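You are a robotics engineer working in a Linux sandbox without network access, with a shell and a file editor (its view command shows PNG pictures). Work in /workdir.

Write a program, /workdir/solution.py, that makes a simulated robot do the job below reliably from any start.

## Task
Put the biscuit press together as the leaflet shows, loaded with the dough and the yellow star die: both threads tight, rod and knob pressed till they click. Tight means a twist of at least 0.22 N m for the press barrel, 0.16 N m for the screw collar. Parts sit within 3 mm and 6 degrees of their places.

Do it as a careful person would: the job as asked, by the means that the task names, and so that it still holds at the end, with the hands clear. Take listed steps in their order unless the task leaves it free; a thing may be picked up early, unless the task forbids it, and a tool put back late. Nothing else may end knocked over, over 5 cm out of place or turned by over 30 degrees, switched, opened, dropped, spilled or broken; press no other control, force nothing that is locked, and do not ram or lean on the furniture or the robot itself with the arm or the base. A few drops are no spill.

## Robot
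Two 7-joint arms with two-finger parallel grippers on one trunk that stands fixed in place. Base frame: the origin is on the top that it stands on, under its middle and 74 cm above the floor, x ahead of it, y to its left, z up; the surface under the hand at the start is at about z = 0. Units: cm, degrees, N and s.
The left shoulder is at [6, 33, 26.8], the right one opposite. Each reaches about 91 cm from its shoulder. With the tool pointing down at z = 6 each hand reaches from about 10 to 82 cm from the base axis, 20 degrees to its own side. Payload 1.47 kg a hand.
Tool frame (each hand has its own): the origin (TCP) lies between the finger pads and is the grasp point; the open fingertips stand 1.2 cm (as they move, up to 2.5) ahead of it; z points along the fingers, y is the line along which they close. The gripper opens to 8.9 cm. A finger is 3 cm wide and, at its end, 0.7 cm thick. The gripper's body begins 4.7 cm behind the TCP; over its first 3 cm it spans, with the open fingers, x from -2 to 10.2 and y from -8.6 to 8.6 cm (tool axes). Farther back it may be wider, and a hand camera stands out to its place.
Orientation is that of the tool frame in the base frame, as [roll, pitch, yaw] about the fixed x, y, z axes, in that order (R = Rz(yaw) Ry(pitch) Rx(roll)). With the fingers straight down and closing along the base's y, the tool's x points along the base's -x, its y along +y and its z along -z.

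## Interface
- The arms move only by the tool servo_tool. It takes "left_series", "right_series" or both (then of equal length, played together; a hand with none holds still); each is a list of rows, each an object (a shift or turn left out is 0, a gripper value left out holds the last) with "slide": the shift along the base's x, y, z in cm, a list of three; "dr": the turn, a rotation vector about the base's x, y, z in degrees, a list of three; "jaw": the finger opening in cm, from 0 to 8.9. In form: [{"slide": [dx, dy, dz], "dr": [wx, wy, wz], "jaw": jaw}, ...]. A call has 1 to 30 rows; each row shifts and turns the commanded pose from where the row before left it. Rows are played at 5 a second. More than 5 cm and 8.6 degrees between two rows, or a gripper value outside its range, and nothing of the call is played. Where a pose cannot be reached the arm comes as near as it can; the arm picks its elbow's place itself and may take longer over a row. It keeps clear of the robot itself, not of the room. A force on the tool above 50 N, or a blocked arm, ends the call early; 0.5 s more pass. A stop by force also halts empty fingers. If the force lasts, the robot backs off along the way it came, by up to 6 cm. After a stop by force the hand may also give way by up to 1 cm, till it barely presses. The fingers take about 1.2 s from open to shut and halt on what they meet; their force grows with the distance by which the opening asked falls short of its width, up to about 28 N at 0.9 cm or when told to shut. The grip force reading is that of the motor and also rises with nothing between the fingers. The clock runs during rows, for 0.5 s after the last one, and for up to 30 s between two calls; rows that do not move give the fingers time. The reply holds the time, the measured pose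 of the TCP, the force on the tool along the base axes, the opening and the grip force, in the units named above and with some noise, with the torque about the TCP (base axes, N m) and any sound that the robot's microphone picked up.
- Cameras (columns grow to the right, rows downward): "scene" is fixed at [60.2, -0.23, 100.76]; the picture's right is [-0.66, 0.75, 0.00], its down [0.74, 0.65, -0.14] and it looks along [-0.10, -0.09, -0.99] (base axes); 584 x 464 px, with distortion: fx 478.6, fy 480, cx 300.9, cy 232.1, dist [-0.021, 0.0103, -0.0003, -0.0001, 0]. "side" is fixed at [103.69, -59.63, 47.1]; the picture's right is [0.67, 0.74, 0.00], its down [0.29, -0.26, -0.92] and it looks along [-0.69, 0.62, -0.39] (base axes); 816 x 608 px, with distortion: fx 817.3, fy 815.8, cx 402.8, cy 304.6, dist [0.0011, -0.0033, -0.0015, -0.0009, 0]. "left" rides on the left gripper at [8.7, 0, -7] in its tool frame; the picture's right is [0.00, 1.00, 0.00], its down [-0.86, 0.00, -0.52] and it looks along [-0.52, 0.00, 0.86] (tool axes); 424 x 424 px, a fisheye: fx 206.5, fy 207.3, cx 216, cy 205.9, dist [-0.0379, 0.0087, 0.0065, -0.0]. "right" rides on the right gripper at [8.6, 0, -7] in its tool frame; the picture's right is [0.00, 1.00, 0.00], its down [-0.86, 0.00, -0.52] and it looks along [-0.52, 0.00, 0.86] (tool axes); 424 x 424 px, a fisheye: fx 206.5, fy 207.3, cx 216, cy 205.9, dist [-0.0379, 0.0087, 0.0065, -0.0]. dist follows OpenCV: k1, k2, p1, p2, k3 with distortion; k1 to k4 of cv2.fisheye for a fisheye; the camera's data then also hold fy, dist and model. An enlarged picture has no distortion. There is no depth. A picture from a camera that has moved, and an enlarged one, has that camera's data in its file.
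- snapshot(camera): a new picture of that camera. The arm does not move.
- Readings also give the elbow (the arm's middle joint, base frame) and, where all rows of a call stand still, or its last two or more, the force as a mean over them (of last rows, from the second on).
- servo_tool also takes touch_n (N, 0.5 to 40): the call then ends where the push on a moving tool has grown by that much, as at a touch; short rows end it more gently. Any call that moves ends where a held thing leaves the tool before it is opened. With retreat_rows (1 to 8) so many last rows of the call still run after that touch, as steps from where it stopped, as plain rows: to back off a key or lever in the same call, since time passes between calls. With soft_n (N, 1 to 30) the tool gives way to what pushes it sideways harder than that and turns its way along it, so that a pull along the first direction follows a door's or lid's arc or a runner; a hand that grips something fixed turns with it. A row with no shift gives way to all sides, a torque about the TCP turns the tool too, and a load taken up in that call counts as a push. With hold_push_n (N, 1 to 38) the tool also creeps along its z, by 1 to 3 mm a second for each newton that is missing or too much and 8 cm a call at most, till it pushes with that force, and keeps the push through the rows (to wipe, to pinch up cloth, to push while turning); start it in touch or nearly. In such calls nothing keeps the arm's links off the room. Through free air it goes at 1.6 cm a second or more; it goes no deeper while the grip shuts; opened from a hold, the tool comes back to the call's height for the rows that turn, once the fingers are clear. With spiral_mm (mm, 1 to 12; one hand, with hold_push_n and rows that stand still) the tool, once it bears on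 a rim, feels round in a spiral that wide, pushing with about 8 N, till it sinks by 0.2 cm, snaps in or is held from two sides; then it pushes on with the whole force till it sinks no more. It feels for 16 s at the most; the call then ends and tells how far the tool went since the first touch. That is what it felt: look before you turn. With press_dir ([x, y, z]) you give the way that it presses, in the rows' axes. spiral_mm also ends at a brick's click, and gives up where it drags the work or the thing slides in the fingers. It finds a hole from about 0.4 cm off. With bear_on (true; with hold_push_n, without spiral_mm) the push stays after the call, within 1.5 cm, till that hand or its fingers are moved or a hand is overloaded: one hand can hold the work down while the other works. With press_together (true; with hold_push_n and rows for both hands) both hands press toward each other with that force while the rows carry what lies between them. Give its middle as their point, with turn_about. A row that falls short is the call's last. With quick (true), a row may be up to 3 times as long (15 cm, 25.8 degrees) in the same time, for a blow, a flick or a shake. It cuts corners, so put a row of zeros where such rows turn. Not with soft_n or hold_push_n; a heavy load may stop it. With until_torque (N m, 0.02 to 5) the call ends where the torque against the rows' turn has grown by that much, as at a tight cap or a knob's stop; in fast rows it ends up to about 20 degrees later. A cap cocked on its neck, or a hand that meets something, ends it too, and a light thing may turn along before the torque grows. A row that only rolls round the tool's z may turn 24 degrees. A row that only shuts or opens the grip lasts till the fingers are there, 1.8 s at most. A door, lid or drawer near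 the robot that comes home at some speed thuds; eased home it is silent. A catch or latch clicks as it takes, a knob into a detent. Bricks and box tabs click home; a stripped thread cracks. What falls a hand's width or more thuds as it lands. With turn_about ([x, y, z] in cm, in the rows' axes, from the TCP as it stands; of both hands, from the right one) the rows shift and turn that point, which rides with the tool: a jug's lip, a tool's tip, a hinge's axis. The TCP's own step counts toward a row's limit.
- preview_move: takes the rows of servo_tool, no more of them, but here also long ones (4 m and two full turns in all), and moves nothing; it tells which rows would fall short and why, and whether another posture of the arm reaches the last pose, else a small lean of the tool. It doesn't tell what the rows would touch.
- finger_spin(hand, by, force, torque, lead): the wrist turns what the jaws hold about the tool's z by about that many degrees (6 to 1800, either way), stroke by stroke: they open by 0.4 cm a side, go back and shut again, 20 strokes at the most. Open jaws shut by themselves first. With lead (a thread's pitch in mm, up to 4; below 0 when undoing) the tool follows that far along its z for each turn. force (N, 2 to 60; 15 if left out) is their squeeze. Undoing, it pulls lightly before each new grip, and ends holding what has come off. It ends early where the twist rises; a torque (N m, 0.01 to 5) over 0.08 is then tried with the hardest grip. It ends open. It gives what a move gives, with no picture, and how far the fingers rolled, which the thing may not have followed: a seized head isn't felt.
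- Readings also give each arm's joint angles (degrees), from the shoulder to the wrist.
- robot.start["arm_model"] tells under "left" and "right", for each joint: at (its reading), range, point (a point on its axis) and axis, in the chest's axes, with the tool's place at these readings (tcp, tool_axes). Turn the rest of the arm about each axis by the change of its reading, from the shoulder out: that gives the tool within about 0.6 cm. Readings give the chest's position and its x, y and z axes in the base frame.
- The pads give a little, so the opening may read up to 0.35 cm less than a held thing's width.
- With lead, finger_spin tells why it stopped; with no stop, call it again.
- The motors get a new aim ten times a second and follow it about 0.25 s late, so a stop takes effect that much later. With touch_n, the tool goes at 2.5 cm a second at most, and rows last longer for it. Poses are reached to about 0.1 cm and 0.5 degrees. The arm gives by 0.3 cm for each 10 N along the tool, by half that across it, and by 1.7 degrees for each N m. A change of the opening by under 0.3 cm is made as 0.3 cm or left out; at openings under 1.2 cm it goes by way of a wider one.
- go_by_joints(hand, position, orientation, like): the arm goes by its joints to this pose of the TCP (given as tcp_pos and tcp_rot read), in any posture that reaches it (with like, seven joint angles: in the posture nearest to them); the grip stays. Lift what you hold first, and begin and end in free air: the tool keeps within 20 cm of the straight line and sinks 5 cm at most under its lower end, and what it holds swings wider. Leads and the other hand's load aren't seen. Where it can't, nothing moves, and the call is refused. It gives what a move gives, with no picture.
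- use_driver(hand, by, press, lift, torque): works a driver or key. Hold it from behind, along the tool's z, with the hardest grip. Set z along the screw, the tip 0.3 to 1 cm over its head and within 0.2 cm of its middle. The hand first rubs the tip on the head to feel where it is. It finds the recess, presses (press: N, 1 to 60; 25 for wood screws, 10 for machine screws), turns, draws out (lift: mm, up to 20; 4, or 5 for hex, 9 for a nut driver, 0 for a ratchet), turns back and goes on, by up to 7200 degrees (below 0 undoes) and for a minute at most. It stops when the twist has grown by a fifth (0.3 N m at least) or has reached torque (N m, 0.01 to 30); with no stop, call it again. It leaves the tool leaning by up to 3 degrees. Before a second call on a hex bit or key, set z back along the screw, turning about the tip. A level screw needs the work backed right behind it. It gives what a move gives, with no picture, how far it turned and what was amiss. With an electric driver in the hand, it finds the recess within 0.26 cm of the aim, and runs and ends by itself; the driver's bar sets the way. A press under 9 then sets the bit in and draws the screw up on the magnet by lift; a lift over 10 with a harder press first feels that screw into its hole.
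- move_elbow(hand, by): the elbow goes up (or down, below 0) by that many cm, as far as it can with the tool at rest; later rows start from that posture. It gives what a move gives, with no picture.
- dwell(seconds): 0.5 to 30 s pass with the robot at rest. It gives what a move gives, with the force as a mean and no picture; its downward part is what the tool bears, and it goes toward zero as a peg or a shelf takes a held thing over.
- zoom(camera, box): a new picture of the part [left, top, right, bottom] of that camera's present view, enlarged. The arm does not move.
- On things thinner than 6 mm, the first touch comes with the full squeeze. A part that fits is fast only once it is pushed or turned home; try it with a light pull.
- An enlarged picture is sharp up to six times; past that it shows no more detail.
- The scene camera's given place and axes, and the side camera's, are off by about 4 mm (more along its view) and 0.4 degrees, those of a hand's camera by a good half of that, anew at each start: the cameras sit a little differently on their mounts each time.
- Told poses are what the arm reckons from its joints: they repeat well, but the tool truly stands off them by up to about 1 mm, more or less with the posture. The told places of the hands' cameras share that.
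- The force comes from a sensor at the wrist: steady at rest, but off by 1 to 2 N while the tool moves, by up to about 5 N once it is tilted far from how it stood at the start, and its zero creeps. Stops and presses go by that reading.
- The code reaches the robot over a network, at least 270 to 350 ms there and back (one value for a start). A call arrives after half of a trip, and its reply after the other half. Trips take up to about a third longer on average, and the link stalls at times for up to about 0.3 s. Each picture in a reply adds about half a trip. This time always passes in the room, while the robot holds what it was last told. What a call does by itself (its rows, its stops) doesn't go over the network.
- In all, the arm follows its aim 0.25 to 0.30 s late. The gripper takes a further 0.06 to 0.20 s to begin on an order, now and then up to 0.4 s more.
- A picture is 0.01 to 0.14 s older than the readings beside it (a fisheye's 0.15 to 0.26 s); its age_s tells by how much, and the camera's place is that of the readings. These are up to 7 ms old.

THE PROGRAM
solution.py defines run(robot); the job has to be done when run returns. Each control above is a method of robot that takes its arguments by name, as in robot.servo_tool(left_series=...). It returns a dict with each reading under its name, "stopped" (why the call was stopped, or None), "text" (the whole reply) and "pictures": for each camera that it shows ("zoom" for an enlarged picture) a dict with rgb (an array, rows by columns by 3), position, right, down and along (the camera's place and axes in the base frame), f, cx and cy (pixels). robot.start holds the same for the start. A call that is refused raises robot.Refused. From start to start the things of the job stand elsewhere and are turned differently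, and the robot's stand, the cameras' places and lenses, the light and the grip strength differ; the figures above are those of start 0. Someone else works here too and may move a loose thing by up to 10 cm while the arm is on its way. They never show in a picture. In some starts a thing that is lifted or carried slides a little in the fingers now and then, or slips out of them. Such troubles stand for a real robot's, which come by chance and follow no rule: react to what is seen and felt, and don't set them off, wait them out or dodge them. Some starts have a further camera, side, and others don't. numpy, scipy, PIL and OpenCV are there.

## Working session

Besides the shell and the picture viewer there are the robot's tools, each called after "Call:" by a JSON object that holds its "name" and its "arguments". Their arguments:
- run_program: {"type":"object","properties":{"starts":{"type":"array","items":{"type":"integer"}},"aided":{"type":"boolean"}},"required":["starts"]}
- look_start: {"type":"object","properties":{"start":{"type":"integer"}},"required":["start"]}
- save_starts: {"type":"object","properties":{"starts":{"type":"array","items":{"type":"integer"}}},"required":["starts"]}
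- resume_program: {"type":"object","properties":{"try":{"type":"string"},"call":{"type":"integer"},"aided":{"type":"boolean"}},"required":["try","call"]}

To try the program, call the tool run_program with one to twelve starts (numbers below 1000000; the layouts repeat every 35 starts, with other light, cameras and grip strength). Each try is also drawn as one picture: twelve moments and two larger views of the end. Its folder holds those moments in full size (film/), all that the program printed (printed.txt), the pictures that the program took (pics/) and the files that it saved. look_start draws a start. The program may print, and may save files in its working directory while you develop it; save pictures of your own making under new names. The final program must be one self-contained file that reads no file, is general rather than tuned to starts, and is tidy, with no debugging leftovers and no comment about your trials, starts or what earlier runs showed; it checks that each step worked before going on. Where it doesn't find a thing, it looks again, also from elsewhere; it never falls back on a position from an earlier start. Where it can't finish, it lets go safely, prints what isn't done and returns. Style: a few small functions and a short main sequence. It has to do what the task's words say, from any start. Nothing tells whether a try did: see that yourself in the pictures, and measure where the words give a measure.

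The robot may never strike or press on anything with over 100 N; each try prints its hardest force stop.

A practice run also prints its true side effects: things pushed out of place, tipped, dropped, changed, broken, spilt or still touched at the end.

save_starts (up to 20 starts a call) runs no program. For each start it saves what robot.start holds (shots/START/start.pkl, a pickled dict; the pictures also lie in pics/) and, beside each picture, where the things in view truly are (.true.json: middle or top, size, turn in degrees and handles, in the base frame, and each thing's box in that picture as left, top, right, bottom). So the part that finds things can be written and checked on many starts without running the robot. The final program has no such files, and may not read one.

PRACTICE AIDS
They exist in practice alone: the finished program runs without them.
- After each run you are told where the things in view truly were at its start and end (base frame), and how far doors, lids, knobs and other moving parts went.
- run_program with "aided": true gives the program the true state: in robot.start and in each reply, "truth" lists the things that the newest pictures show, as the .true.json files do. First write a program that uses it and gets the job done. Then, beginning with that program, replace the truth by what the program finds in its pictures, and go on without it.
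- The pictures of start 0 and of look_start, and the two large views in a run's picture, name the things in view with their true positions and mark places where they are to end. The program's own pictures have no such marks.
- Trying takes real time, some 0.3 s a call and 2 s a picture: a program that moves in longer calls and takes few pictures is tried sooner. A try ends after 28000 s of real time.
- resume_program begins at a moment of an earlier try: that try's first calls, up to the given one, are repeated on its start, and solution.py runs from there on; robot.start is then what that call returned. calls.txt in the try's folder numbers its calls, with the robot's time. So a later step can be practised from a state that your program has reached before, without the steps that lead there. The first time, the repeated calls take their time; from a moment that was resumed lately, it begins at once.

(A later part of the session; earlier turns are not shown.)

Call:
{"name": "run_program", "arguments": {"starts": [0,1,2,4,6,8,9,12,13,16,18,19], "aided": true}}

```text
start 0: the program ran to its end; ended at 105 s after 71 calls; force stops 0; side effects: none; picture: runs/012_start0/film.png
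truly, at the start (base frame, cm): press foot ring middle [44.5, -10.5, 1.7], turned 113.0 degrees; star die middle [50.5, -28.0, 2.4], turned 90.0 degrees; chilled dough log middle [42.6, -36.5, 4.1], turned 41.0 degrees; piston middle [53.7, 6.7, 2.8], turned -23.0 degrees; long spring middle [29.6, 16.0, 1.0], turned -99.0 degrees; press barrel middle [32.8, -17.4, 3.2], turned 138.0 degrees; plunger rod middle [38.0, 21.0, 6.3], turned 90.0 degrees; screw collar middle [46.8, 18.5, 2.3], turned -82.0 degrees; palm knob middle [43.2, 27.8, 1.6], turned 94.0 degrees; flower die middle [54.5, -22.0, 2.4], turned 90.0 degrees; die board middle [46.0, -28.0, 1.0], turned 90.0 degrees; plunger board middle [46.0, 16.0, 1.7], turned 90.0 degrees; biscuit press leaflet middle [20.0, -6.0, 13.3], turned 90.0 degrees; heart die middle [54.5, -34.0, 2.4], turned 90.0 degrees
truly, at the end (base frame, cm): press foot ring middle [44.5, -10.5, 1.7], turned 113.0 degrees; star die middle [50.5, -28.0, 2.4], turned 90.0 degrees; chilled dough log middle [42.6, -36.5, 4.1], turned 41.0 degrees; piston middle [53.7, 6.7, 2.8], turned -23.0 degrees; long spring middle [29.6, 16.0, 1.0], turned -99.0 degrees; press barrel middle [32.8, -17.4, 3.2], turned 138.0 degrees; plunger rod middle [38.0, 21.0, 6.3], turned 90.0 degrees; screw collar middle [46.8, 18.5, 2.3], turned -82.0 degrees; palm knob middle [43.2, 27.8, 1.6], turned 94.0 degrees; plunger board middle [46.0, 16.0, 1.7], turned 90.0 degrees; die board middle [46.0, -28.0, 1.0], turned 90.0 degrees; heart die middle [54.5, -34.0, 2.4], turned 90.0 degrees; flower die middle [54.5, -22.0, 2.4], turned 90.0 degrees; biscuit press leaflet middle [20.0, -6.0, 13.3], turned 90.0 degrees

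start 1: the program ran to its end; ended at 107 s after 71 calls; force stops 0; side effects: none; picture: runs/012_start1/film.png
truly, at the start (base frame, cm): press foot ring middle [47.7, -0.2, 1.7], turned 116.0 degrees; star die middle [53.5, -21.6, 2.4], turned 97.0 degrees; chilled dough log middle [43.3, -15.7, 4.1], turned 35.0 degrees; piston middle [34.7, 10.4, 2.4], turned 125.0 degrees; long spring middle [34.5, 33.7, 1.0], turned -173.0 degrees; press barrel middle [48.5, -30.4, 3.5], turned 175.0 degrees; plunger rod middle [36.1, 26.4, 6.3], turned 94.0 degrees; screw collar middle [52.4, 15.4, 2.3], turned -100.0 degrees; palm knob middle [52.7, 33.3, 1.6], turned 96.0 degrees; flower die middle [56.7, -15.2, 2.4], turned 97.0 degrees; die board middle [49.0, -22.2, 1.0], turned 97.0 degrees; plunger board middle [44.4, 22.0, 1.7], turned 94.0 degrees; heart die middle [58.2, -27.1, 2.4], turned 97.0 degrees; biscuit press leaflet middle [18.7, 5.4, 13.3], turned 89.0 degrees
truly, at the end (base frame, cm): press foot ring middle [47.7, -0.2, 1.7], turned 116.0 degrees; star die middle [53.5, -21.6, 2.4], turned 97.0 degrees; chilled dough log middle [43.3, -15.7, 4.1], turned 35.0 degrees; piston middle [34.7, 10.4, 2.4], turned 125.0 degrees; long spring middle [34.5, 33.7, 1.0], turned -173.0 degrees; press barrel middle [48.5, -30.4, 3.5], turned 175.0 degrees; plunger rod middle [36.1, 26.4, 6.3], turned 94.0 degrees; screw collar middle [52.4, 15.4, 2.3], turned -100.0 degrees; palm knob middle [52.7, 33.3, 1.6], turned 96.0 degrees; plunger board middle [44.4, 22.0, 1.7], turned 94.0 degrees; die board middle [49.0, -22.2, 1.0], turned 97.0 degrees; heart die middle [58.2, -27.1, 2.4], turned 97.0 degrees; flower die middle [56.7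, -15.2, 2.4], turned 97.0 degrees; biscuit press leaflet middle [18.7, 5.4, 13.3], turned 89.0 degrees

start 2: the program ran to its end; ended at 104 s after 71 calls; force stops 0; side effects: none; picture: runs/012_start2/film.png
truly, at the start (base frame, cm): press foot ring middle [43.1, -1.8, 1.7], turned 110.0 degrees; star die middle [55.2, -22.9, 2.4], turned 92.0 degrees; chilled dough log middle [52.7, -13.6, 4.1], turned -82.0 degrees; piston middle [38.2, 9.4, 2.4], turned -151.0 degrees; long spring middle [54.1, 20.3, 3.8], turned -159.0 degrees; press barrel middle [41.1, -21.9, 3.5], turned -42.0 degrees; plunger rod middle [36.9, 25.4, 6.3], turned 88.0 degrees; screw collar middle [42.3, 18.7, 2.3], turned -165.0 degrees; palm knob middle [48.3, 26.6, 2.6], turned -104.0 degrees; biscuit press leaflet middle [19.1, -4.9, 13.3], turned 88.0 degrees; plunger board middle [44.7, 20.2, 1.7], turned 88.0 degrees; flower die middle [58.9, -16.7, 2.4], turned 92.0 degrees; die board middle [50.7, -23.1, 1.0], turned 92.0 degrees; heart die middle [59.4, -28.7, 2.4], turned 92.0 degrees
truly, at the end (base frame, cm): press foot ring middle [43.1, -1.8, 1.7], turned 110.0 degrees; star die middle [55.2, -22.9, 2.4], turned 92.0 degrees; chilled dough log middle [52.7, -13.6, 4.1], turned -82.0 degrees; piston middle [38.2, 9.4, 2.4], turned -151.0 degrees; long spring middle [54.1, 20.3, 3.8], turned -159.0 degrees; press barrel middle [41.1, -21.9, 3.5], turned -42.0 degrees; plunger rod middle [36.9, 25.4, 6.3], turned 88.0 degrees; screw collar middle [42.3, 18.7, 2.3], turned -165.0 degrees; palm knob middle [48.3, 26.6, 2.6], turned -104.0 degrees; plunger board middle [44.7, 20.2, 1.7], turned 88.0 degrees; die board middle [50.7, -23.1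, 1.0], turned 92.0 degrees; heart die middle [59.4, -28.7, 2.4], turned 92.0 degrees; biscuit press leaflet middle [19.1, -4.9, 13.3], turned 88.0 degrees; flower die middle [58.9, -16.7, 2.4], turned 92.0 degrees

start 4: the program ran to its end; ended at 106 s after 71 calls; force stops 0; side effects: none; picture: runs/012_start4/film.png
truly, at the start (base frame, cm): press foot ring middle [45.1, -1.7, 1.7], turned 108.0 degrees; star die middle [49.7, -25.7, 2.4], turned 81.0 degrees; chilled dough log middle [38.3, -9.3, 2.0], turned 169.0 degrees; piston middle [58.7, 18.4, 2.8], turned -4.0 degrees; long spring middle [58.3, 9.9, 1.0], turned 3.0 degrees; press barrel middle [47.5, -18.1, 3.5], turned 159.0 degrees; plunger rod middle [38.6, 27.9, 6.3], turned 90.0 degrees; screw collar middle [47.2, 15.3, 2.3], turned -93.0 degrees; palm knob middle [46.7, 30.2, 2.6], turned 136.0 degrees; biscuit press leaflet middle [18.8, -4.4, 13.3], turned 94.0 degrees; plunger board middle [46.5, 22.9, 1.7], turned 90.0 degrees; flower die middle [54.6, -20.4, 2.4], turned 81.0 degrees; die board middle [45.2, -25.0, 1.0], turned 81.0 degrees; heart die middle [52.7, -32.3, 2.4], turned 81.0 degrees
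truly, at the end (base frame, cm): press foot ring middle [45.1, -1.7, 1.7], turned 108.0 degrees; star die middle [49.7, -25.7, 2.4], turned 81.0 degrees; chilled dough log middle [38.3, -9.3, 2.0], turned 169.0 degrees; piston middle [58.7, 18.4, 2.8], turned -4.0 degrees; long spring middle [58.3, 9.9, 1.0], turned 3.0 degrees; press barrel middle [47.5, -18.1, 3.5], turned 159.0 degrees; plunger rod middle [38.6, 27.9, 6.3], turned 90.0 degrees; screw collar middle [47.2, 15.3, 2.3], turned -93.0 degrees; palm knob middle [46.7, 30.2, 2.6], turned 136.0 degrees; plunger board middle [46.5, 22.9, 1.7], turned 90.0 degrees; heart die middle [52.7, -32.3, 2.4], turned 81.0 degrees; die board middle [45.2, -25.0, 1.0], turned 81.0 degrees; flower die middle [54.6, -20.4, 2.4], turned 81.0 degrees; biscuit press leaflet middle [18.8, -4.4, 13.3], turned 94.0 degrees

start 6: the program ran to its end; ended at 98 s after 71 calls; force stops 0; side effects: none; picture: runs/012_start6/film.png
truly, at the start (base frame, cm): press foot ring middle [44.2, 1.0, 1.7], turned 66.0 degrees; star die middle [51.6, -23.0, 2.4], turned 75.0 degrees; chilled dough log middle [45.4, -29.5, 4.1], turned -128.0 degrees; piston middle [35.1, 14.6, 2.8], turned 37.0 degrees; long spring middle [39.2, 21.0, 3.8], turned -49.0 degrees; press barrel middle [50.6, -13.6, 3.5], turned -167.0 degrees; plunger rod middle [38.0, 26.0, 6.3], turned 90.0 degrees; screw collar middle [46.1, 17.9, 2.3], turned -134.0 degrees; palm knob middle [47.0, 36.2, 1.6], turned -93.0 degrees; flower die middle [57.0, -18.2, 2.4], turned 75.0 degrees; die board middle [47.3, -21.9, 1.0], turned 75.0 degrees; heart die middle [54.0, -29.8, 2.4], turned 75.0 degrees; biscuit press leaflet middle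 [19.2, -2.1, 13.3], turned 90.0 degrees; plunger board middle [46.0, 21.0, 1.7], turned 90.0 degrees
truly, at the end (base frame, cm): press foot ring middle [44.2, 1.0, 1.7], turned 66.0 degrees; star die middle [51.6, -23.0, 2.4], turned 75.0 degrees; chilled dough log middle [45.4, -29.5, 4.1], turned -128.0 degrees; piston middle [35.1, 14.6, 2.8], turned 37.0 degrees; long spring middle [39.2, 21.0, 3.8], turned -49.0 degrees; press barrel middle [50.6, -13.6, 3.5], turned -167.0 degrees; plunger rod middle [38.0, 26.0, 6.3], turned 90.0 degrees; screw collar middle [46.1, 17.9, 2.3], turned -134.0 degrees; palm knob middle [47.0, 36.2, 1.6], turned -93.0 degrees; plunger board middle [46.0, 21.0, 1.7], turned 90.0 degrees; heart die middle [54.0, -29.8, 2.4], turned 75.0 degrees; die board middle [47.3, -21.9, 1.0], turned 75.0 degrees; flower die middle [57.0, -18.2, 2.4], turned 75.0 degrees

start 8: the program ran to its end; ended at 105 s after 71 calls; force stops 0; side effects: none; picture: runs/012_start8/film.png
truly, at the start (base frame, cm): press foot ring middle [43.5, 2.7, 1.7], turned 56.0 degrees; star die middle [50.3, -19.0, 2.4], turned 87.0 degrees; chilled dough log middle [36.4, -9.8, 4.1], turned -87.0 degrees; piston middle [56.1, 17.1, 2.8], turned 0.0 degrees; long spring middle [36.1, 17.8, 3.8], turned -77.0 degrees; press barrel middle [42.5, -26.3, 3.5], turned 141.0 degrees; plunger rod middle [38.0, 31.0, 6.3], turned 90.0 degrees; screw collar middle [59.3, 26.7, 2.1], turned 180.0 degrees; palm knob middle [50.1, 39.7, 1.6], turned 9.0 degrees; biscuit press leaflet middle [20.5, 2.7, 13.3], turned 90.0 degrees; plunger board middle [46.0, 26.0, 1.7], turned 90.0 degrees; flower die middle [54.6, -13.2, 2.4], turned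 87.0 degrees; die board middle [45.8, -18.7, 1.0], turned 87.0 degrees; heart die middle [54.0, -25.1, 2.4], turned 87.0 degrees
truly, at the end (base frame, cm): press foot ring middle [43.5, 2.7, 1.7], turned 56.0 degrees; star die middle [50.3, -19.0, 2.4], turned 87.0 degrees; chilled dough log middle [36.4, -9.8, 4.1], turned -87.0 degrees; piston middle [56.1, 17.1, 2.8], turned 0.0 degrees; long spring middle [36.1, 17.8, 3.8], turned -77.0 degrees; press barrel middle [42.5, -26.3, 3.5], turned 141.0 degrees; plunger rod middle [38.0, 31.0, 6.3], turned 90.0 degrees; screw collar middle [59.3, 26.7, 2.1], turned 180.0 degrees; palm knob middle [50.1, 39.7, 1.6], turned 9.0 degrees; plunger board middle [46.0, 26.0, 1.7], turned 90.0 degrees; heart die middle [54.0, -25.1, 2.4], turned 87.0 degrees; die board middle [45.8, -18.7, 1.0], turned 87.0 degrees; flower die middle [54.6, -13.2, 2.4], turned 87.0 degrees

start 9: the program ran to its end; ended at 100 s after 71 calls; force stops 0; side effects: none; picture: runs/012_start9/film.png
truly, at the start (base frame, cm): press foot ring middle [43.0, -5.5, 1.7], turned 89.0 degrees; star die middle [52.0, -25.1, 2.4], turned 103.0 degrees; chilled dough log middle [36.3, -12.7, 2.0], turned -161.0 degrees; piston middle [54.8, 8.3, 2.8], turned -153.0 degrees; long spring middle [38.6, 14.8, 3.8], turned 122.0 degrees; press barrel middle [39.9, -28.4, 3.5], turned -160.0 degrees; plunger rod middle [38.6, 21.0, 6.3], turned 88.0 degrees; screw collar middle [51.0, 15.7, 2.3], turned 5.0 degrees; palm knob middle [60.9, 23.7, 1.6], turned 176.0 degrees; plunger board middle [46.4, 15.7, 1.7], turned 88.0 degrees; biscuit press leaflet middle [20.6, -5.1, 13.3], turned 92.0 degrees; flower die middle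 [54.5, -18.3, 2.4], turned 103.0 degrees; die board middle [47.6, -26.1, 1.0], turned 103.0 degrees; heart die middle [57.2, -30.0, 2.4], turned 103.0 degrees
truly, at the end (base frame, cm): press foot ring middle [43.0, -5.5, 1.7], turned 89.0 degrees; star die middle [52.0, -25.1, 2.4], turned 103.0 degrees; chilled dough log middle [36.3, -12.7, 2.0], turned -161.0 degrees; piston middle [54.8, 8.3, 2.8], turned -153.0 degrees; long spring middle [38.6, 14.8, 3.8], turned 122.0 degrees; press barrel middle [39.9, -28.4, 3.5], turned -160.0 degrees; plunger rod middle [38.6, 21.0, 6.3], turned 88.0 degrees; screw collar middle [51.0, 15.7, 2.3], turned 5.0 degrees; palm knob middle [60.9, 23.7, 1.6], turned 176.0 degrees; plunger board middle [46.4, 15.7, 1.7], turned 88.0 degrees; die board middle [47.6, -26.1, 1.0], turned 103.0 degrees; heart die middle [57.2, -30.0, 2.4], turned 103.0 degrees; flower die middle [54.5, -18.3, 2.4], turned 103.0 degrees; biscuit press leaflet middle [20.6, -5.1, 13.3], turned 92.0 degrees

start 12: the program ran to its end; ended at 99 s after 71 calls; force stops 0; side effects: none; picture: runs/012_start12/film.png
truly, at the start (base frame, cm): press foot ring middle [43.8, 1.1, 1.7], turned 99.0 degrees; star die middle [51.1, -24.1, 2.4], turned 82.0 degrees; chilled dough log middle [45.4, -14.9, 4.1], turned -41.0 degrees; piston middle [59.4, 10.7, 2.4], turned 170.0 degrees; long spring middle [54.7, 22.3, 3.8], turned -119.0 degrees; press barrel middle [28.9, -24.9, 2.8], turned 113.0 degrees; plunger rod middle [37.7, 25.7, 6.3], turned 91.0 degrees; screw collar middle [43.9, 15.7, 2.3], turned 156.0 degrees; palm knob middle [46.2, 26.6, 2.6], turned -97.0 degrees; biscuit press leaflet middle [21.2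, -0.6, 13.3], turned 90.0 degrees; plunger board middle [45.8, 20.9, 1.7], turned 91.0 degrees; flower die middle [56.0, -18.8, 2.4], turned 82.0 degrees; die board middle [46.7, -23.5, 1.0], turned 82.0 degrees; heart die middle [54.2, -30.6, 2.4], turned 82.0 degrees
truly, at the end (base frame, cm): press foot ring middle [43.8, 1.1, 1.7], turned 99.0 degrees; star die middle [51.1, -24.1, 2.4], turned 82.0 degrees; chilled dough log middle [45.4, -14.9, 4.1], turned -41.0 degrees; piston middle [59.4, 10.7, 2.4], turned 170.0 degrees; long spring middle [54.7, 22.3, 3.8], turned -119.0 degrees; press barrel middle [28.9, -24.9, 2.8], turned 113.0 degrees; plunger rod middle [37.7, 25.7, 6.3], turned 91.0 degrees; screw collar middle [43.9, 15.7, 2.3], turned 156.0 degrees; palm knob middle [46.2, 26.6, 2.6], turned -97.0 degrees; plunger board middle [45.8, 20.9, 1.7], turned 91.0 degrees; heart die middle [54.2, -30.6, 2.4], turned 82.0 degrees; die board middle [46.7, -23.5, 1.0], turned 82.0 degrees; biscuit press leaflet middle [21.2, -0.6, 13.3], turned 90.0 degrees; flower die middle [56.0, -18.8, 2.4], turned 82.0 degrees

start 13: the program ran to its end; ended at 105 s after 71 calls; force stops 0; side effects: none; picture: runs/012_start13/film.png
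truly, at the start (base frame, cm): press foot ring middle [48.1, 1.1, 1.7], turned 76.0 degrees; star die middle [49.5, -21.5, 2.4], turned 96.0 degrees; chilled dough log middle [39.2, -21.9, 4.1], turned 146.0 degrees; piston middle [56.6, 17.6, 2.8], turned 36.0 degrees; long spring middle [32.8, 28.9, 2.8], turned 128.0 degrees; press barrel middle [41.7, -31.4, 3.5], turned 62.0 degrees; plunger rod middle [38.5, 25.8, 6.3], turned 93.0 degrees; screw collar middle [47.1, 14.5, 2.3], turned -132.0 degrees; palm knob middle [60.0, 27.0, 1.6], turned 51.0 degrees; flower die middle [52.9, -15.2, 2.4], turned 96.0 degrees; heart die middle [54.0, -27.1, 2.4], turned 96.0 degrees; die board middle [45.0, -22.0, 1.0], turned 96.0 degrees; plunger board middle [46.7, 21.2, 1.7], turned 93.0 degrees; biscuit press leaflet middle [20.1, -1.0, 13.3], turned 89.0 degrees
truly, at the end (base frame, cm): press foot ring middle [48.1, 1.1, 1.7], turned 76.0 degrees; star die middle [49.5, -21.5, 2.4], turned 96.0 degrees; chilled dough log middle [39.2, -21.9, 4.1], turned 146.0 degrees; piston middle [56.6, 17.6, 2.8], turned 36.0 degrees; long spring middle [32.8, 28.9, 2.8], turned 128.0 degrees; press barrel middle [41.7, -31.4, 3.5], turned 62.0 degrees; plunger rod middle [38.5, 25.8, 6.3], turned 93.0 degrees; screw collar middle [47.1, 14.5, 2.3], turned -132.0 degrees; palm knob middle [60.0, 27.0, 1.6], turned 51.0 degrees; plunger board middle [46.7, 21.2, 1.7], turned 93.0 degrees; die board middle [45.0, -22.0, 1.0], turned 96.0 degrees; heart die middle [54.0, -27.1, 2.4], turned 96.0 degrees; flower die middle [52.9, -15.2, 2.4], turned 96.0 degrees

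start 16: the program ran to its end; ended at 108 s after 71 calls; force stops 0; side effects: none; picture: runs/012_start16/film.png
truly, at the start (base frame, cm): press foot ring middle [42.7, -1.4, 1.7], turned 104.0 degrees; star die middle [50.5, -20.5, 2.4], turned 103.0 degrees; chilled dough log middle [39.4, -13.6, 4.1], turned -17.0 degrees; piston middle [60.3, 15.0, 2.5], turned -168.0 degrees; long spring middle [37.0, 12.9, 3.8], turned -63.0 degrees; press barrel middle [40.9, -25.4, 3.5], turned 159.0 degrees; plunger rod middle [38.3, 25.1, 6.3], turned 92.0 degrees; screw collar middle [46.8, 22.1, 2.3], turned 31.0 degrees; palm knob middle [57.2, 26.2, 2.6], turned -85.0 degrees; flower die middle [53.1, -13.7, 2.4], turned 103.0 degrees; die board middle [46.2, -21.5, 1.0], turned 103.0 degrees; plunger board middle [46.5, 20.4, 1.7], turned 92.0 degrees; biscuit press leaflet middle [20.2, 0.6, 13.3], turned 91.0 degrees; heart die middle [55.8, -25.4, 2.4], turned 103.0 degrees
truly, at the end (base frame, cm): press foot ring middle [42.7, -1.4, 1.7], turned 104.0 degrees; star die middle [50.5, -20.5, 2.4], turned 103.0 degrees; chilled dough log middle [39.4, -13.6, 4.1], turned -17.0 degrees; piston middle [60.3, 15.0, 2.5], turned -168.0 degrees; long spring middle [37.0, 12.9, 3.8], turned -63.0 degrees; press barrel middle [40.9, -25.4, 3.5], turned 159.0 degrees; plunger rod middle [38.3, 25.1, 6.3], turned 92.0 degrees; screw collar middle [46.8, 22.1, 2.3], turned 31.0 degrees; palm knob middle [57.2, 26.2, 2.6], turned -85.0 degrees; plunger board middle [46.5, 20.4, 1.7], turned 92.0 degrees; die board middle [46.2, -21.5, 1.0], turned 103.0 degrees; heart die middle [55.8, -25.4, 2.4], turned 103.0 degrees; flower die middle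 [53.1, -13.7, 2.4], turned 103.0 degrees; biscuit press leaflet middle [20.2, 0.6, 13.3], turned 91.0 degrees

start 18: the program ran to its end; ended at 101 s after 71 calls; force stops 0; side effects: none; picture: runs/012_start18/film.png
truly, at the start (base frame, cm): press foot ring middle [47.5, -5.2, 1.7], turned 81.0 degrees; star die middle [49.9, -22.7, 2.4], turned 93.0 degrees; chilled dough log middle [43.9, -15.5, 4.1], turned -84.0 degrees; piston middle [37.7, 10.2, 2.4], turned 51.0 degrees; long spring middle [56.0, 11.9, 3.8], turned 156.0 degrees; press barrel middle [36.3, -29.3, 3.5], turned 37.0 degrees; plunger rod middle [38.0, 26.0, 6.3], turned 90.0 degrees; screw collar middle [54.3, 23.2, 2.3], turned -143.0 degrees; palm knob middle [57.3, 38.0, 1.6], turned -83.0 degrees; plunger board middle [46.0, 21.0, 1.7], turned 90.0 degrees; flower die middle [53.6, -16.6, 2.4], turned 93.0 degrees; die board middle [45.4, -23.0, 1.0], turned 93.0 degrees; heart die middle [54.2, -28.5, 2.4], turned 93.0 degrees; biscuit press leaflet middle [19.7, 3.8, 13.3], turned 90.0 degrees
truly, at the end (base frame, cm): press foot ring middle [47.5, -5.2, 1.7], turned 81.0 degrees; star die middle [49.9, -22.7, 2.4], turned 93.0 degrees; chilled dough log middle [43.9, -15.5, 4.1], turned -84.0 degrees; piston middle [37.7, 10.2, 2.4], turned 51.0 degrees; long spring middle [56.0, 11.9, 3.8], turned 156.0 degrees; press barrel middle [36.3, -29.3, 3.5], turned 37.0 degrees; plunger rod middle [38.0, 26.0, 6.3], turned 90.0 degrees; screw collar middle [54.3, 23.2, 2.3], turned -143.0 degrees; palm knob middle [57.3, 38.0, 1.6], turned -83.0 degrees; plunger board middle [46.0, 21.0, 1.7], turned 90.0 degrees; die board middle [45.4, -23.0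, 1.0], turned 93.0 degrees; heart die middle [54.2, -28.5, 2.4], turned 93.0 degrees; flower die middle [53.6, -16.6, 2.4], turned 93.0 degrees

start 19: the program ran to its end; ended at 109 s after 71 calls; force stops 0; side effects: none; picture: runs/012_start19/film.png
truly, at the start (base frame, cm): press foot ring middle [44.3, -0.5, 1.7], turned 81.0 degrees; star die middle [48.9, -23.1, 2.4], turned 94.0 degrees; chilled dough log middle [36.6, -15.6, 4.1], turned 166.0 degrees; piston middle [59.8, 20.9, 2.4], turned 163.0 degrees; long spring middle [37.1, 34.0, 1.0], turned 2.0 degrees; press barrel middle [34.9, -31.5, 3.5], turned 57.0 degrees; plunger rod middle [38.0, 26.0, 6.3], turned 90.0 degrees; screw collar middle [36.8, 10.8, 2.1], turned 77.0 degrees; palm knob middle [48.9, 32.2, 1.6], turned 171.0 degrees; biscuit press leaflet middle [18.8, -1.8, 13.3], turned 92.0 degrees; flower die middle [52.5, -16.8, 2.4], turned 94.0 degrees; plunger board middle [46.0, 21.0, 1.7], turned 90.0 degrees; die board middle [44.4, -23.4, 1.0], turned 94.0 degrees; heart die middle [53.3, -28.8, 2.4], turned 94.0 degrees
truly, at the end (base frame, cm): press foot ring middle [44.3, -0.5, 1.7], turned 81.0 degrees; star die middle [48.9, -23.1, 2.4], turned 94.0 degrees; chilled dough log middle [36.6, -15.6, 4.1], turned 166.0 degrees; piston middle [59.8, 20.9, 2.4], turned 163.0 degrees; long spring middle [37.1, 34.0, 1.0], turned 2.0 degrees; press barrel middle [34.9, -31.5, 3.5], turned 57.0 degrees; plunger rod middle [38.0, 26.0, 6.3], turned 90.0 degrees; screw collar middle [36.8, 10.8, 2.1], turned 77.0 degrees; palm knob middle [48.9, 32.2, 1.6], turned 171.0 degrees; plunger board middle [46.0, 21.0, 1.7], turned 90.0 degrees;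 die board middle [44.4, -23.4, 1.0], turned 94.0 degrees; heart die middle [53.3, -28.8, 2.4], turned 94.0 degrees; flower die middle [52.5, -16.8, 2.4], turned 94.0 degrees
```

```bash
cd /workdir; ls; ls runs | tail -30; ls runs/012_start0; wc -l *.py
```

```text
base0.py
dev.py
exp0.py
kin0.py
mk.sh
mont.py
pics
rev0.py
runs
shots
solution.py
st5.py
start0
t1.py
v
002_start0
003_start0
004_start5
005_start5
006_start5
007_start5
008_start5
009_start5
010_start5
011_start5
012_start0
012_start1
012_start12
012_start13
012_start16
012_start18
012_start19
012_start2
012_start4
012_start6
012_start8
012_start9
calls.txt
film
film.png
pics
printed.txt
solution.py
survey.pkl
   53 base0.py
   13 dev.py
   35 exp0.py
   34 kin0.py
   16 mont.py
   31 rev0.py
  187 solution.py
    1 st5.py
   11 t1.py
  381 total
```

```bash
cd /workdir; cat base0.py kin0.py rev0.py
```

```text
import numpy as np, cv2, pickle
from scipy.spatial.transform import Rotation as Rot
def unit(v):
    v=np.asarray(v,float); return v/np.linalg.norm(v)
def project(cam,P):
    P=np.asarray(P,float); d=P-cam["position"]
    x,y,z=d@cam["right"],d@cam["down"],d@cam["along"]
    k=cam.get("dist")
    if cam.get("model")=="fisheye":
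        r=np.hypot(x,y)+1e-12; t=np.arctan2(r,z)
        s=t*(1+k[0]*t**2+k[1]*t**4+k[2]*t**6+k[3]*t**8)/r
        u,v=x*s,y*s
    else:
        u,v=x/z,y/z
        if k is not None:
            r2=u*u+v*v; g=1+k[0]*r2+k[1]*r2**2+k[4]*r2**3
            u,v=u*g+2*k[2]*u*v+k[3]*(r2+2*u*u), v*g+k[2]*(r2+2*v*v)+2*k[3]*u*v
    return np.stack([cam["f"]*u+cam["cx"],cam.get("fy",cam["f"])*v+cam["cy"]],-1)
class Bot:
    def __init__(s,robot):
        s.r=robot; s.last=robot.start; s.cams=dict(robot.start["pictures"])
    def call(s,name,**k):
        r=getattr(s.r,name)(**k)
        if "left_tcp_pos" in r: s.last=r
        for c,p in r.get("pictures",{}).items():
            if c!="zoom": s.cams[c]=p
        return r
    def pose(s,h):
        return np.array(s.last[h+"_tcp_pos"]),Rot.from_euler("xyz",s.last[h+"_tcp_rot"],degrees=True).as_matrix()
    def move(s,h,p=None,R=None,jaw=None,step=4.5,ang=8.0,extra=0,**k):
        p0,R0=s.pose(h); p=p0 if p is None else np.array(p,float); R=R0 if R is None else R
        w=np.degrees(Rot.from_matrix(R@R0.T).as_rotvec())
        n=int(max(1,np.ceil(np.linalg.norm(p-p0)/step),np.ceil(np.linalg.norm(w)/ang)))
        row={"slide":list((p-p0)/n),"dr":list(w/n)}
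        if jaw is not None: row["jaw"]=jaw
        rows=[row]*n+[{}]*extra
        for i in range(0,len(rows),30):
            r=s.call("servo_tool",**{h+"_series":rows[i:i+30]},**k)
            if r["stopped"]: break
        return r
    def zoom(s,c,P,times=6):
        cam=s.call("snapshot",camera=c)["pictures"][c] if c in("left","right") else s.cams[c]
        u=project(cam,P); H,W=cam["rgb"].shape[:2]
        w,h=W/times/2,H/times/2
        u=np.clip(u,[w,h],[W-w,H-h])
        return s.call("zoom",camera=c,box=[float(u[0]-w),float(u[1]-h),float(u[0]+w),float(u[1]+h)])
def down(yaw=0,tilt=0):
    """camera on the robot's side at yaw 0; tilt>0 leans the hand toward its camera side"""
    return Rot.from_euler("z",yaw,degrees=True).as_matrix()@Rot.from_euler("y",-tilt,degrees=True).as_matrix()@np.diag([-1.,1,-1])
def truth(r): return {t["name"]:t for t in r["truth"]}
def brief(r,h):
    print(" ",r["time"],h,r[h+"_tcp_pos"],r[h+"_tcp_rot"],"F",r[h+"_ft_force"],"M",r[h+"_moment"],"op",r[h+"_opening"],r[h+"_grip_force"],"stop",(r["stopped"] or "")[:90],
      "|".join(l for l in r["text"].split("\n") if not l.startswith(("left_","right_","chest","time:","stopped in")) and "joints allow" not in l))
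def skew(a): return np.array([[0,-a[2],a[1]],[a[2],0,-a[0]],[-a[1],a[0],0.]])
class Arm:
    def __init__(s,start,h):
        m=start["arm_model"][h]; s.h=h
        C=np.array(start["chest axes"]).T; o=np.array(start["chest position"])
        s.at=np.array(m["at"]); s.lo,s.hi=np.array(m["range"]).T
        s.pt=np.array(m["point"])@C.T+o; s.ax=np.array(m["axis"])@C.T; s.ax/=np.linalg.norm(s.ax,axis=1)[:,None]
        s.tcp=C@m["tcp"]+o; s.R=C@np.array(m["tool_axes"]).T
        s.K=[skew(a) for a in s.ax]; s.K2=[k@k for k in s.K]
    def fk(s,q):
        R=np.eye(3); t=np.zeros(3); P=[];A=[]
        for i,d in enumerate(np.radians(q-s.at)):
            P.append(R@s.pt[i]+t); A.append(R@s.ax[i])
            R=R@(np.eye(3)+np.sin(d)*s.K[i]+(1-np.cos(d))*s.K2[i]); t=P[-1]-R@s.pt[i]
        return R@s.tcp+t,R@s.R,np.array(P),np.array(A)
    def ik(s,p,R,q,pull=0.0,n=60):
        q=np.array(q,float)
        for it in range(n):
            p0,R0,P,A=s.fk(q)
            e=np.r_[(p-p0)/30,Rot.from_matrix(R@R0.T).as_rotvec()]
            J=np.vstack([np.cross(A,p0-P).T/30,A.T])
            Ji=J.T@np.linalg.inv(J@J.T+1e-4*np.eye(6))
            d=Ji@e
            if pull and it<n-10:
                g=-np.array([0,0,1,0,0.2,0,0.2])*np.radians(q); d+=pull*(g-Ji@(J@g))
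            elif np.abs(e).max()<1e-3: return q
            d*=min(1,0.5/np.abs(d).max())
            q=np.clip(q+np.degrees(d),s.lo+4,s.hi-4)
        return None
    def posture(s,p,R):
        az=np.degrees(np.arctan2(*(p-R[:,2]*27-s.pt[0])[1::-1]))*s.ax[0][2]
        best=[s.ik(p,R,[az,-10,0,110,0,70,j],0.5) for j in(-120,0,120)]
        best=[q for q in best if q is not None]
        return min(best,key=lambda q:abs(q[2])+.5*abs(q[4])+.5*abs(q[6])) if best else None
def frame(z,x=(1,0.013,0.007)):
    z=unit(z); y=unit(np.cross(z,x)); return np.c_[np.cross(y,z),y,z]
def hits_solid(prof,P,eye):
    """local points P: does the ray to eye cross the profile?"""
    D=eye-P; a,b=prof[:-1],prof[1:]
    dz=b[:,1]-a[:,1]; dz=np.where(np.abs(dz)<1e-3,1e-3,dz); k=(b[:,0]-a[:,0])/dz
    r0=a[:,0]+k*(P[:,2:]-a[:,1]); r1=k*D[:,2:]
    A=(D[:,:2]**2).sum(1)[:,None]-r1**2; B=(P[:,:2]*D[:,:2]).sum(1)[:,None]-r0*r1; C=(P[:,:2]**2).sum(1)[:,None]-r0**2
    disc=B*B-A*C; s=np.sqrt(np.maximum(disc,0)); hit=np.zeros(len(P),bool)
    L=np.linalg.norm(D,axis=1)[:,None]
    for t in((-B-s)/A,(-B+s)/A):
        u=(P[:,2:]+t*D[:,2:]-a[:,1])/dz
        hit|=((disc>0)&(t*L>0.04)&(t<1)&(u>=0)&(u<=1)).any(1)
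    return hit
def edges(prof,eye,step=0.25):
    prof=np.array(prof,float); P=[];T=[];I=[]
    for i,(r,z) in enumerate(prof):
        if r>0:
            a=np.linspace(0,2*np.pi,max(16,int(6.28*r/step)),endpoint=False)
            P.append(np.c_[r*np.cos(a),r*np.sin(a),0*a+z]);T.append(np.c_[-np.sin(a),np.cos(a),0*a]); I+= [i]*len(a)
    rho,az=np.hypot(*eye[:2]),np.arctan2(eye[1],eye[0])
    for i,((r0,z0),(r1,z1)) in enumerate(zip(prof[:-1],prof[1:])):
        if z1-z0>0.2:
            c=(r0+(r1-r0)/(z1-z0)*(eye[2]-z0))/rho
            if abs(c)<1:
                n=max(2,int((z1-z0)/step)); u=(np.arange(n)+.5)/n
                for a in(az+np.arccos(c),az-np.arccos(c)):
                    A=np.array([r0*np.cos(a),r0*np.sin(a),z0]);B=np.array([r1*np.cos(a),r1*np.sin(a),z1])
                    P.append(A+u[:,None]*(B-A));T.append(np.tile(unit(B-A),(n,1))); I+=[100+i]*n
    P,T=np.vstack(P),np.vstack(T); v=~hits_solid(prof,P,eye)
    return P[v],T[v],np.array(I)[v]
```

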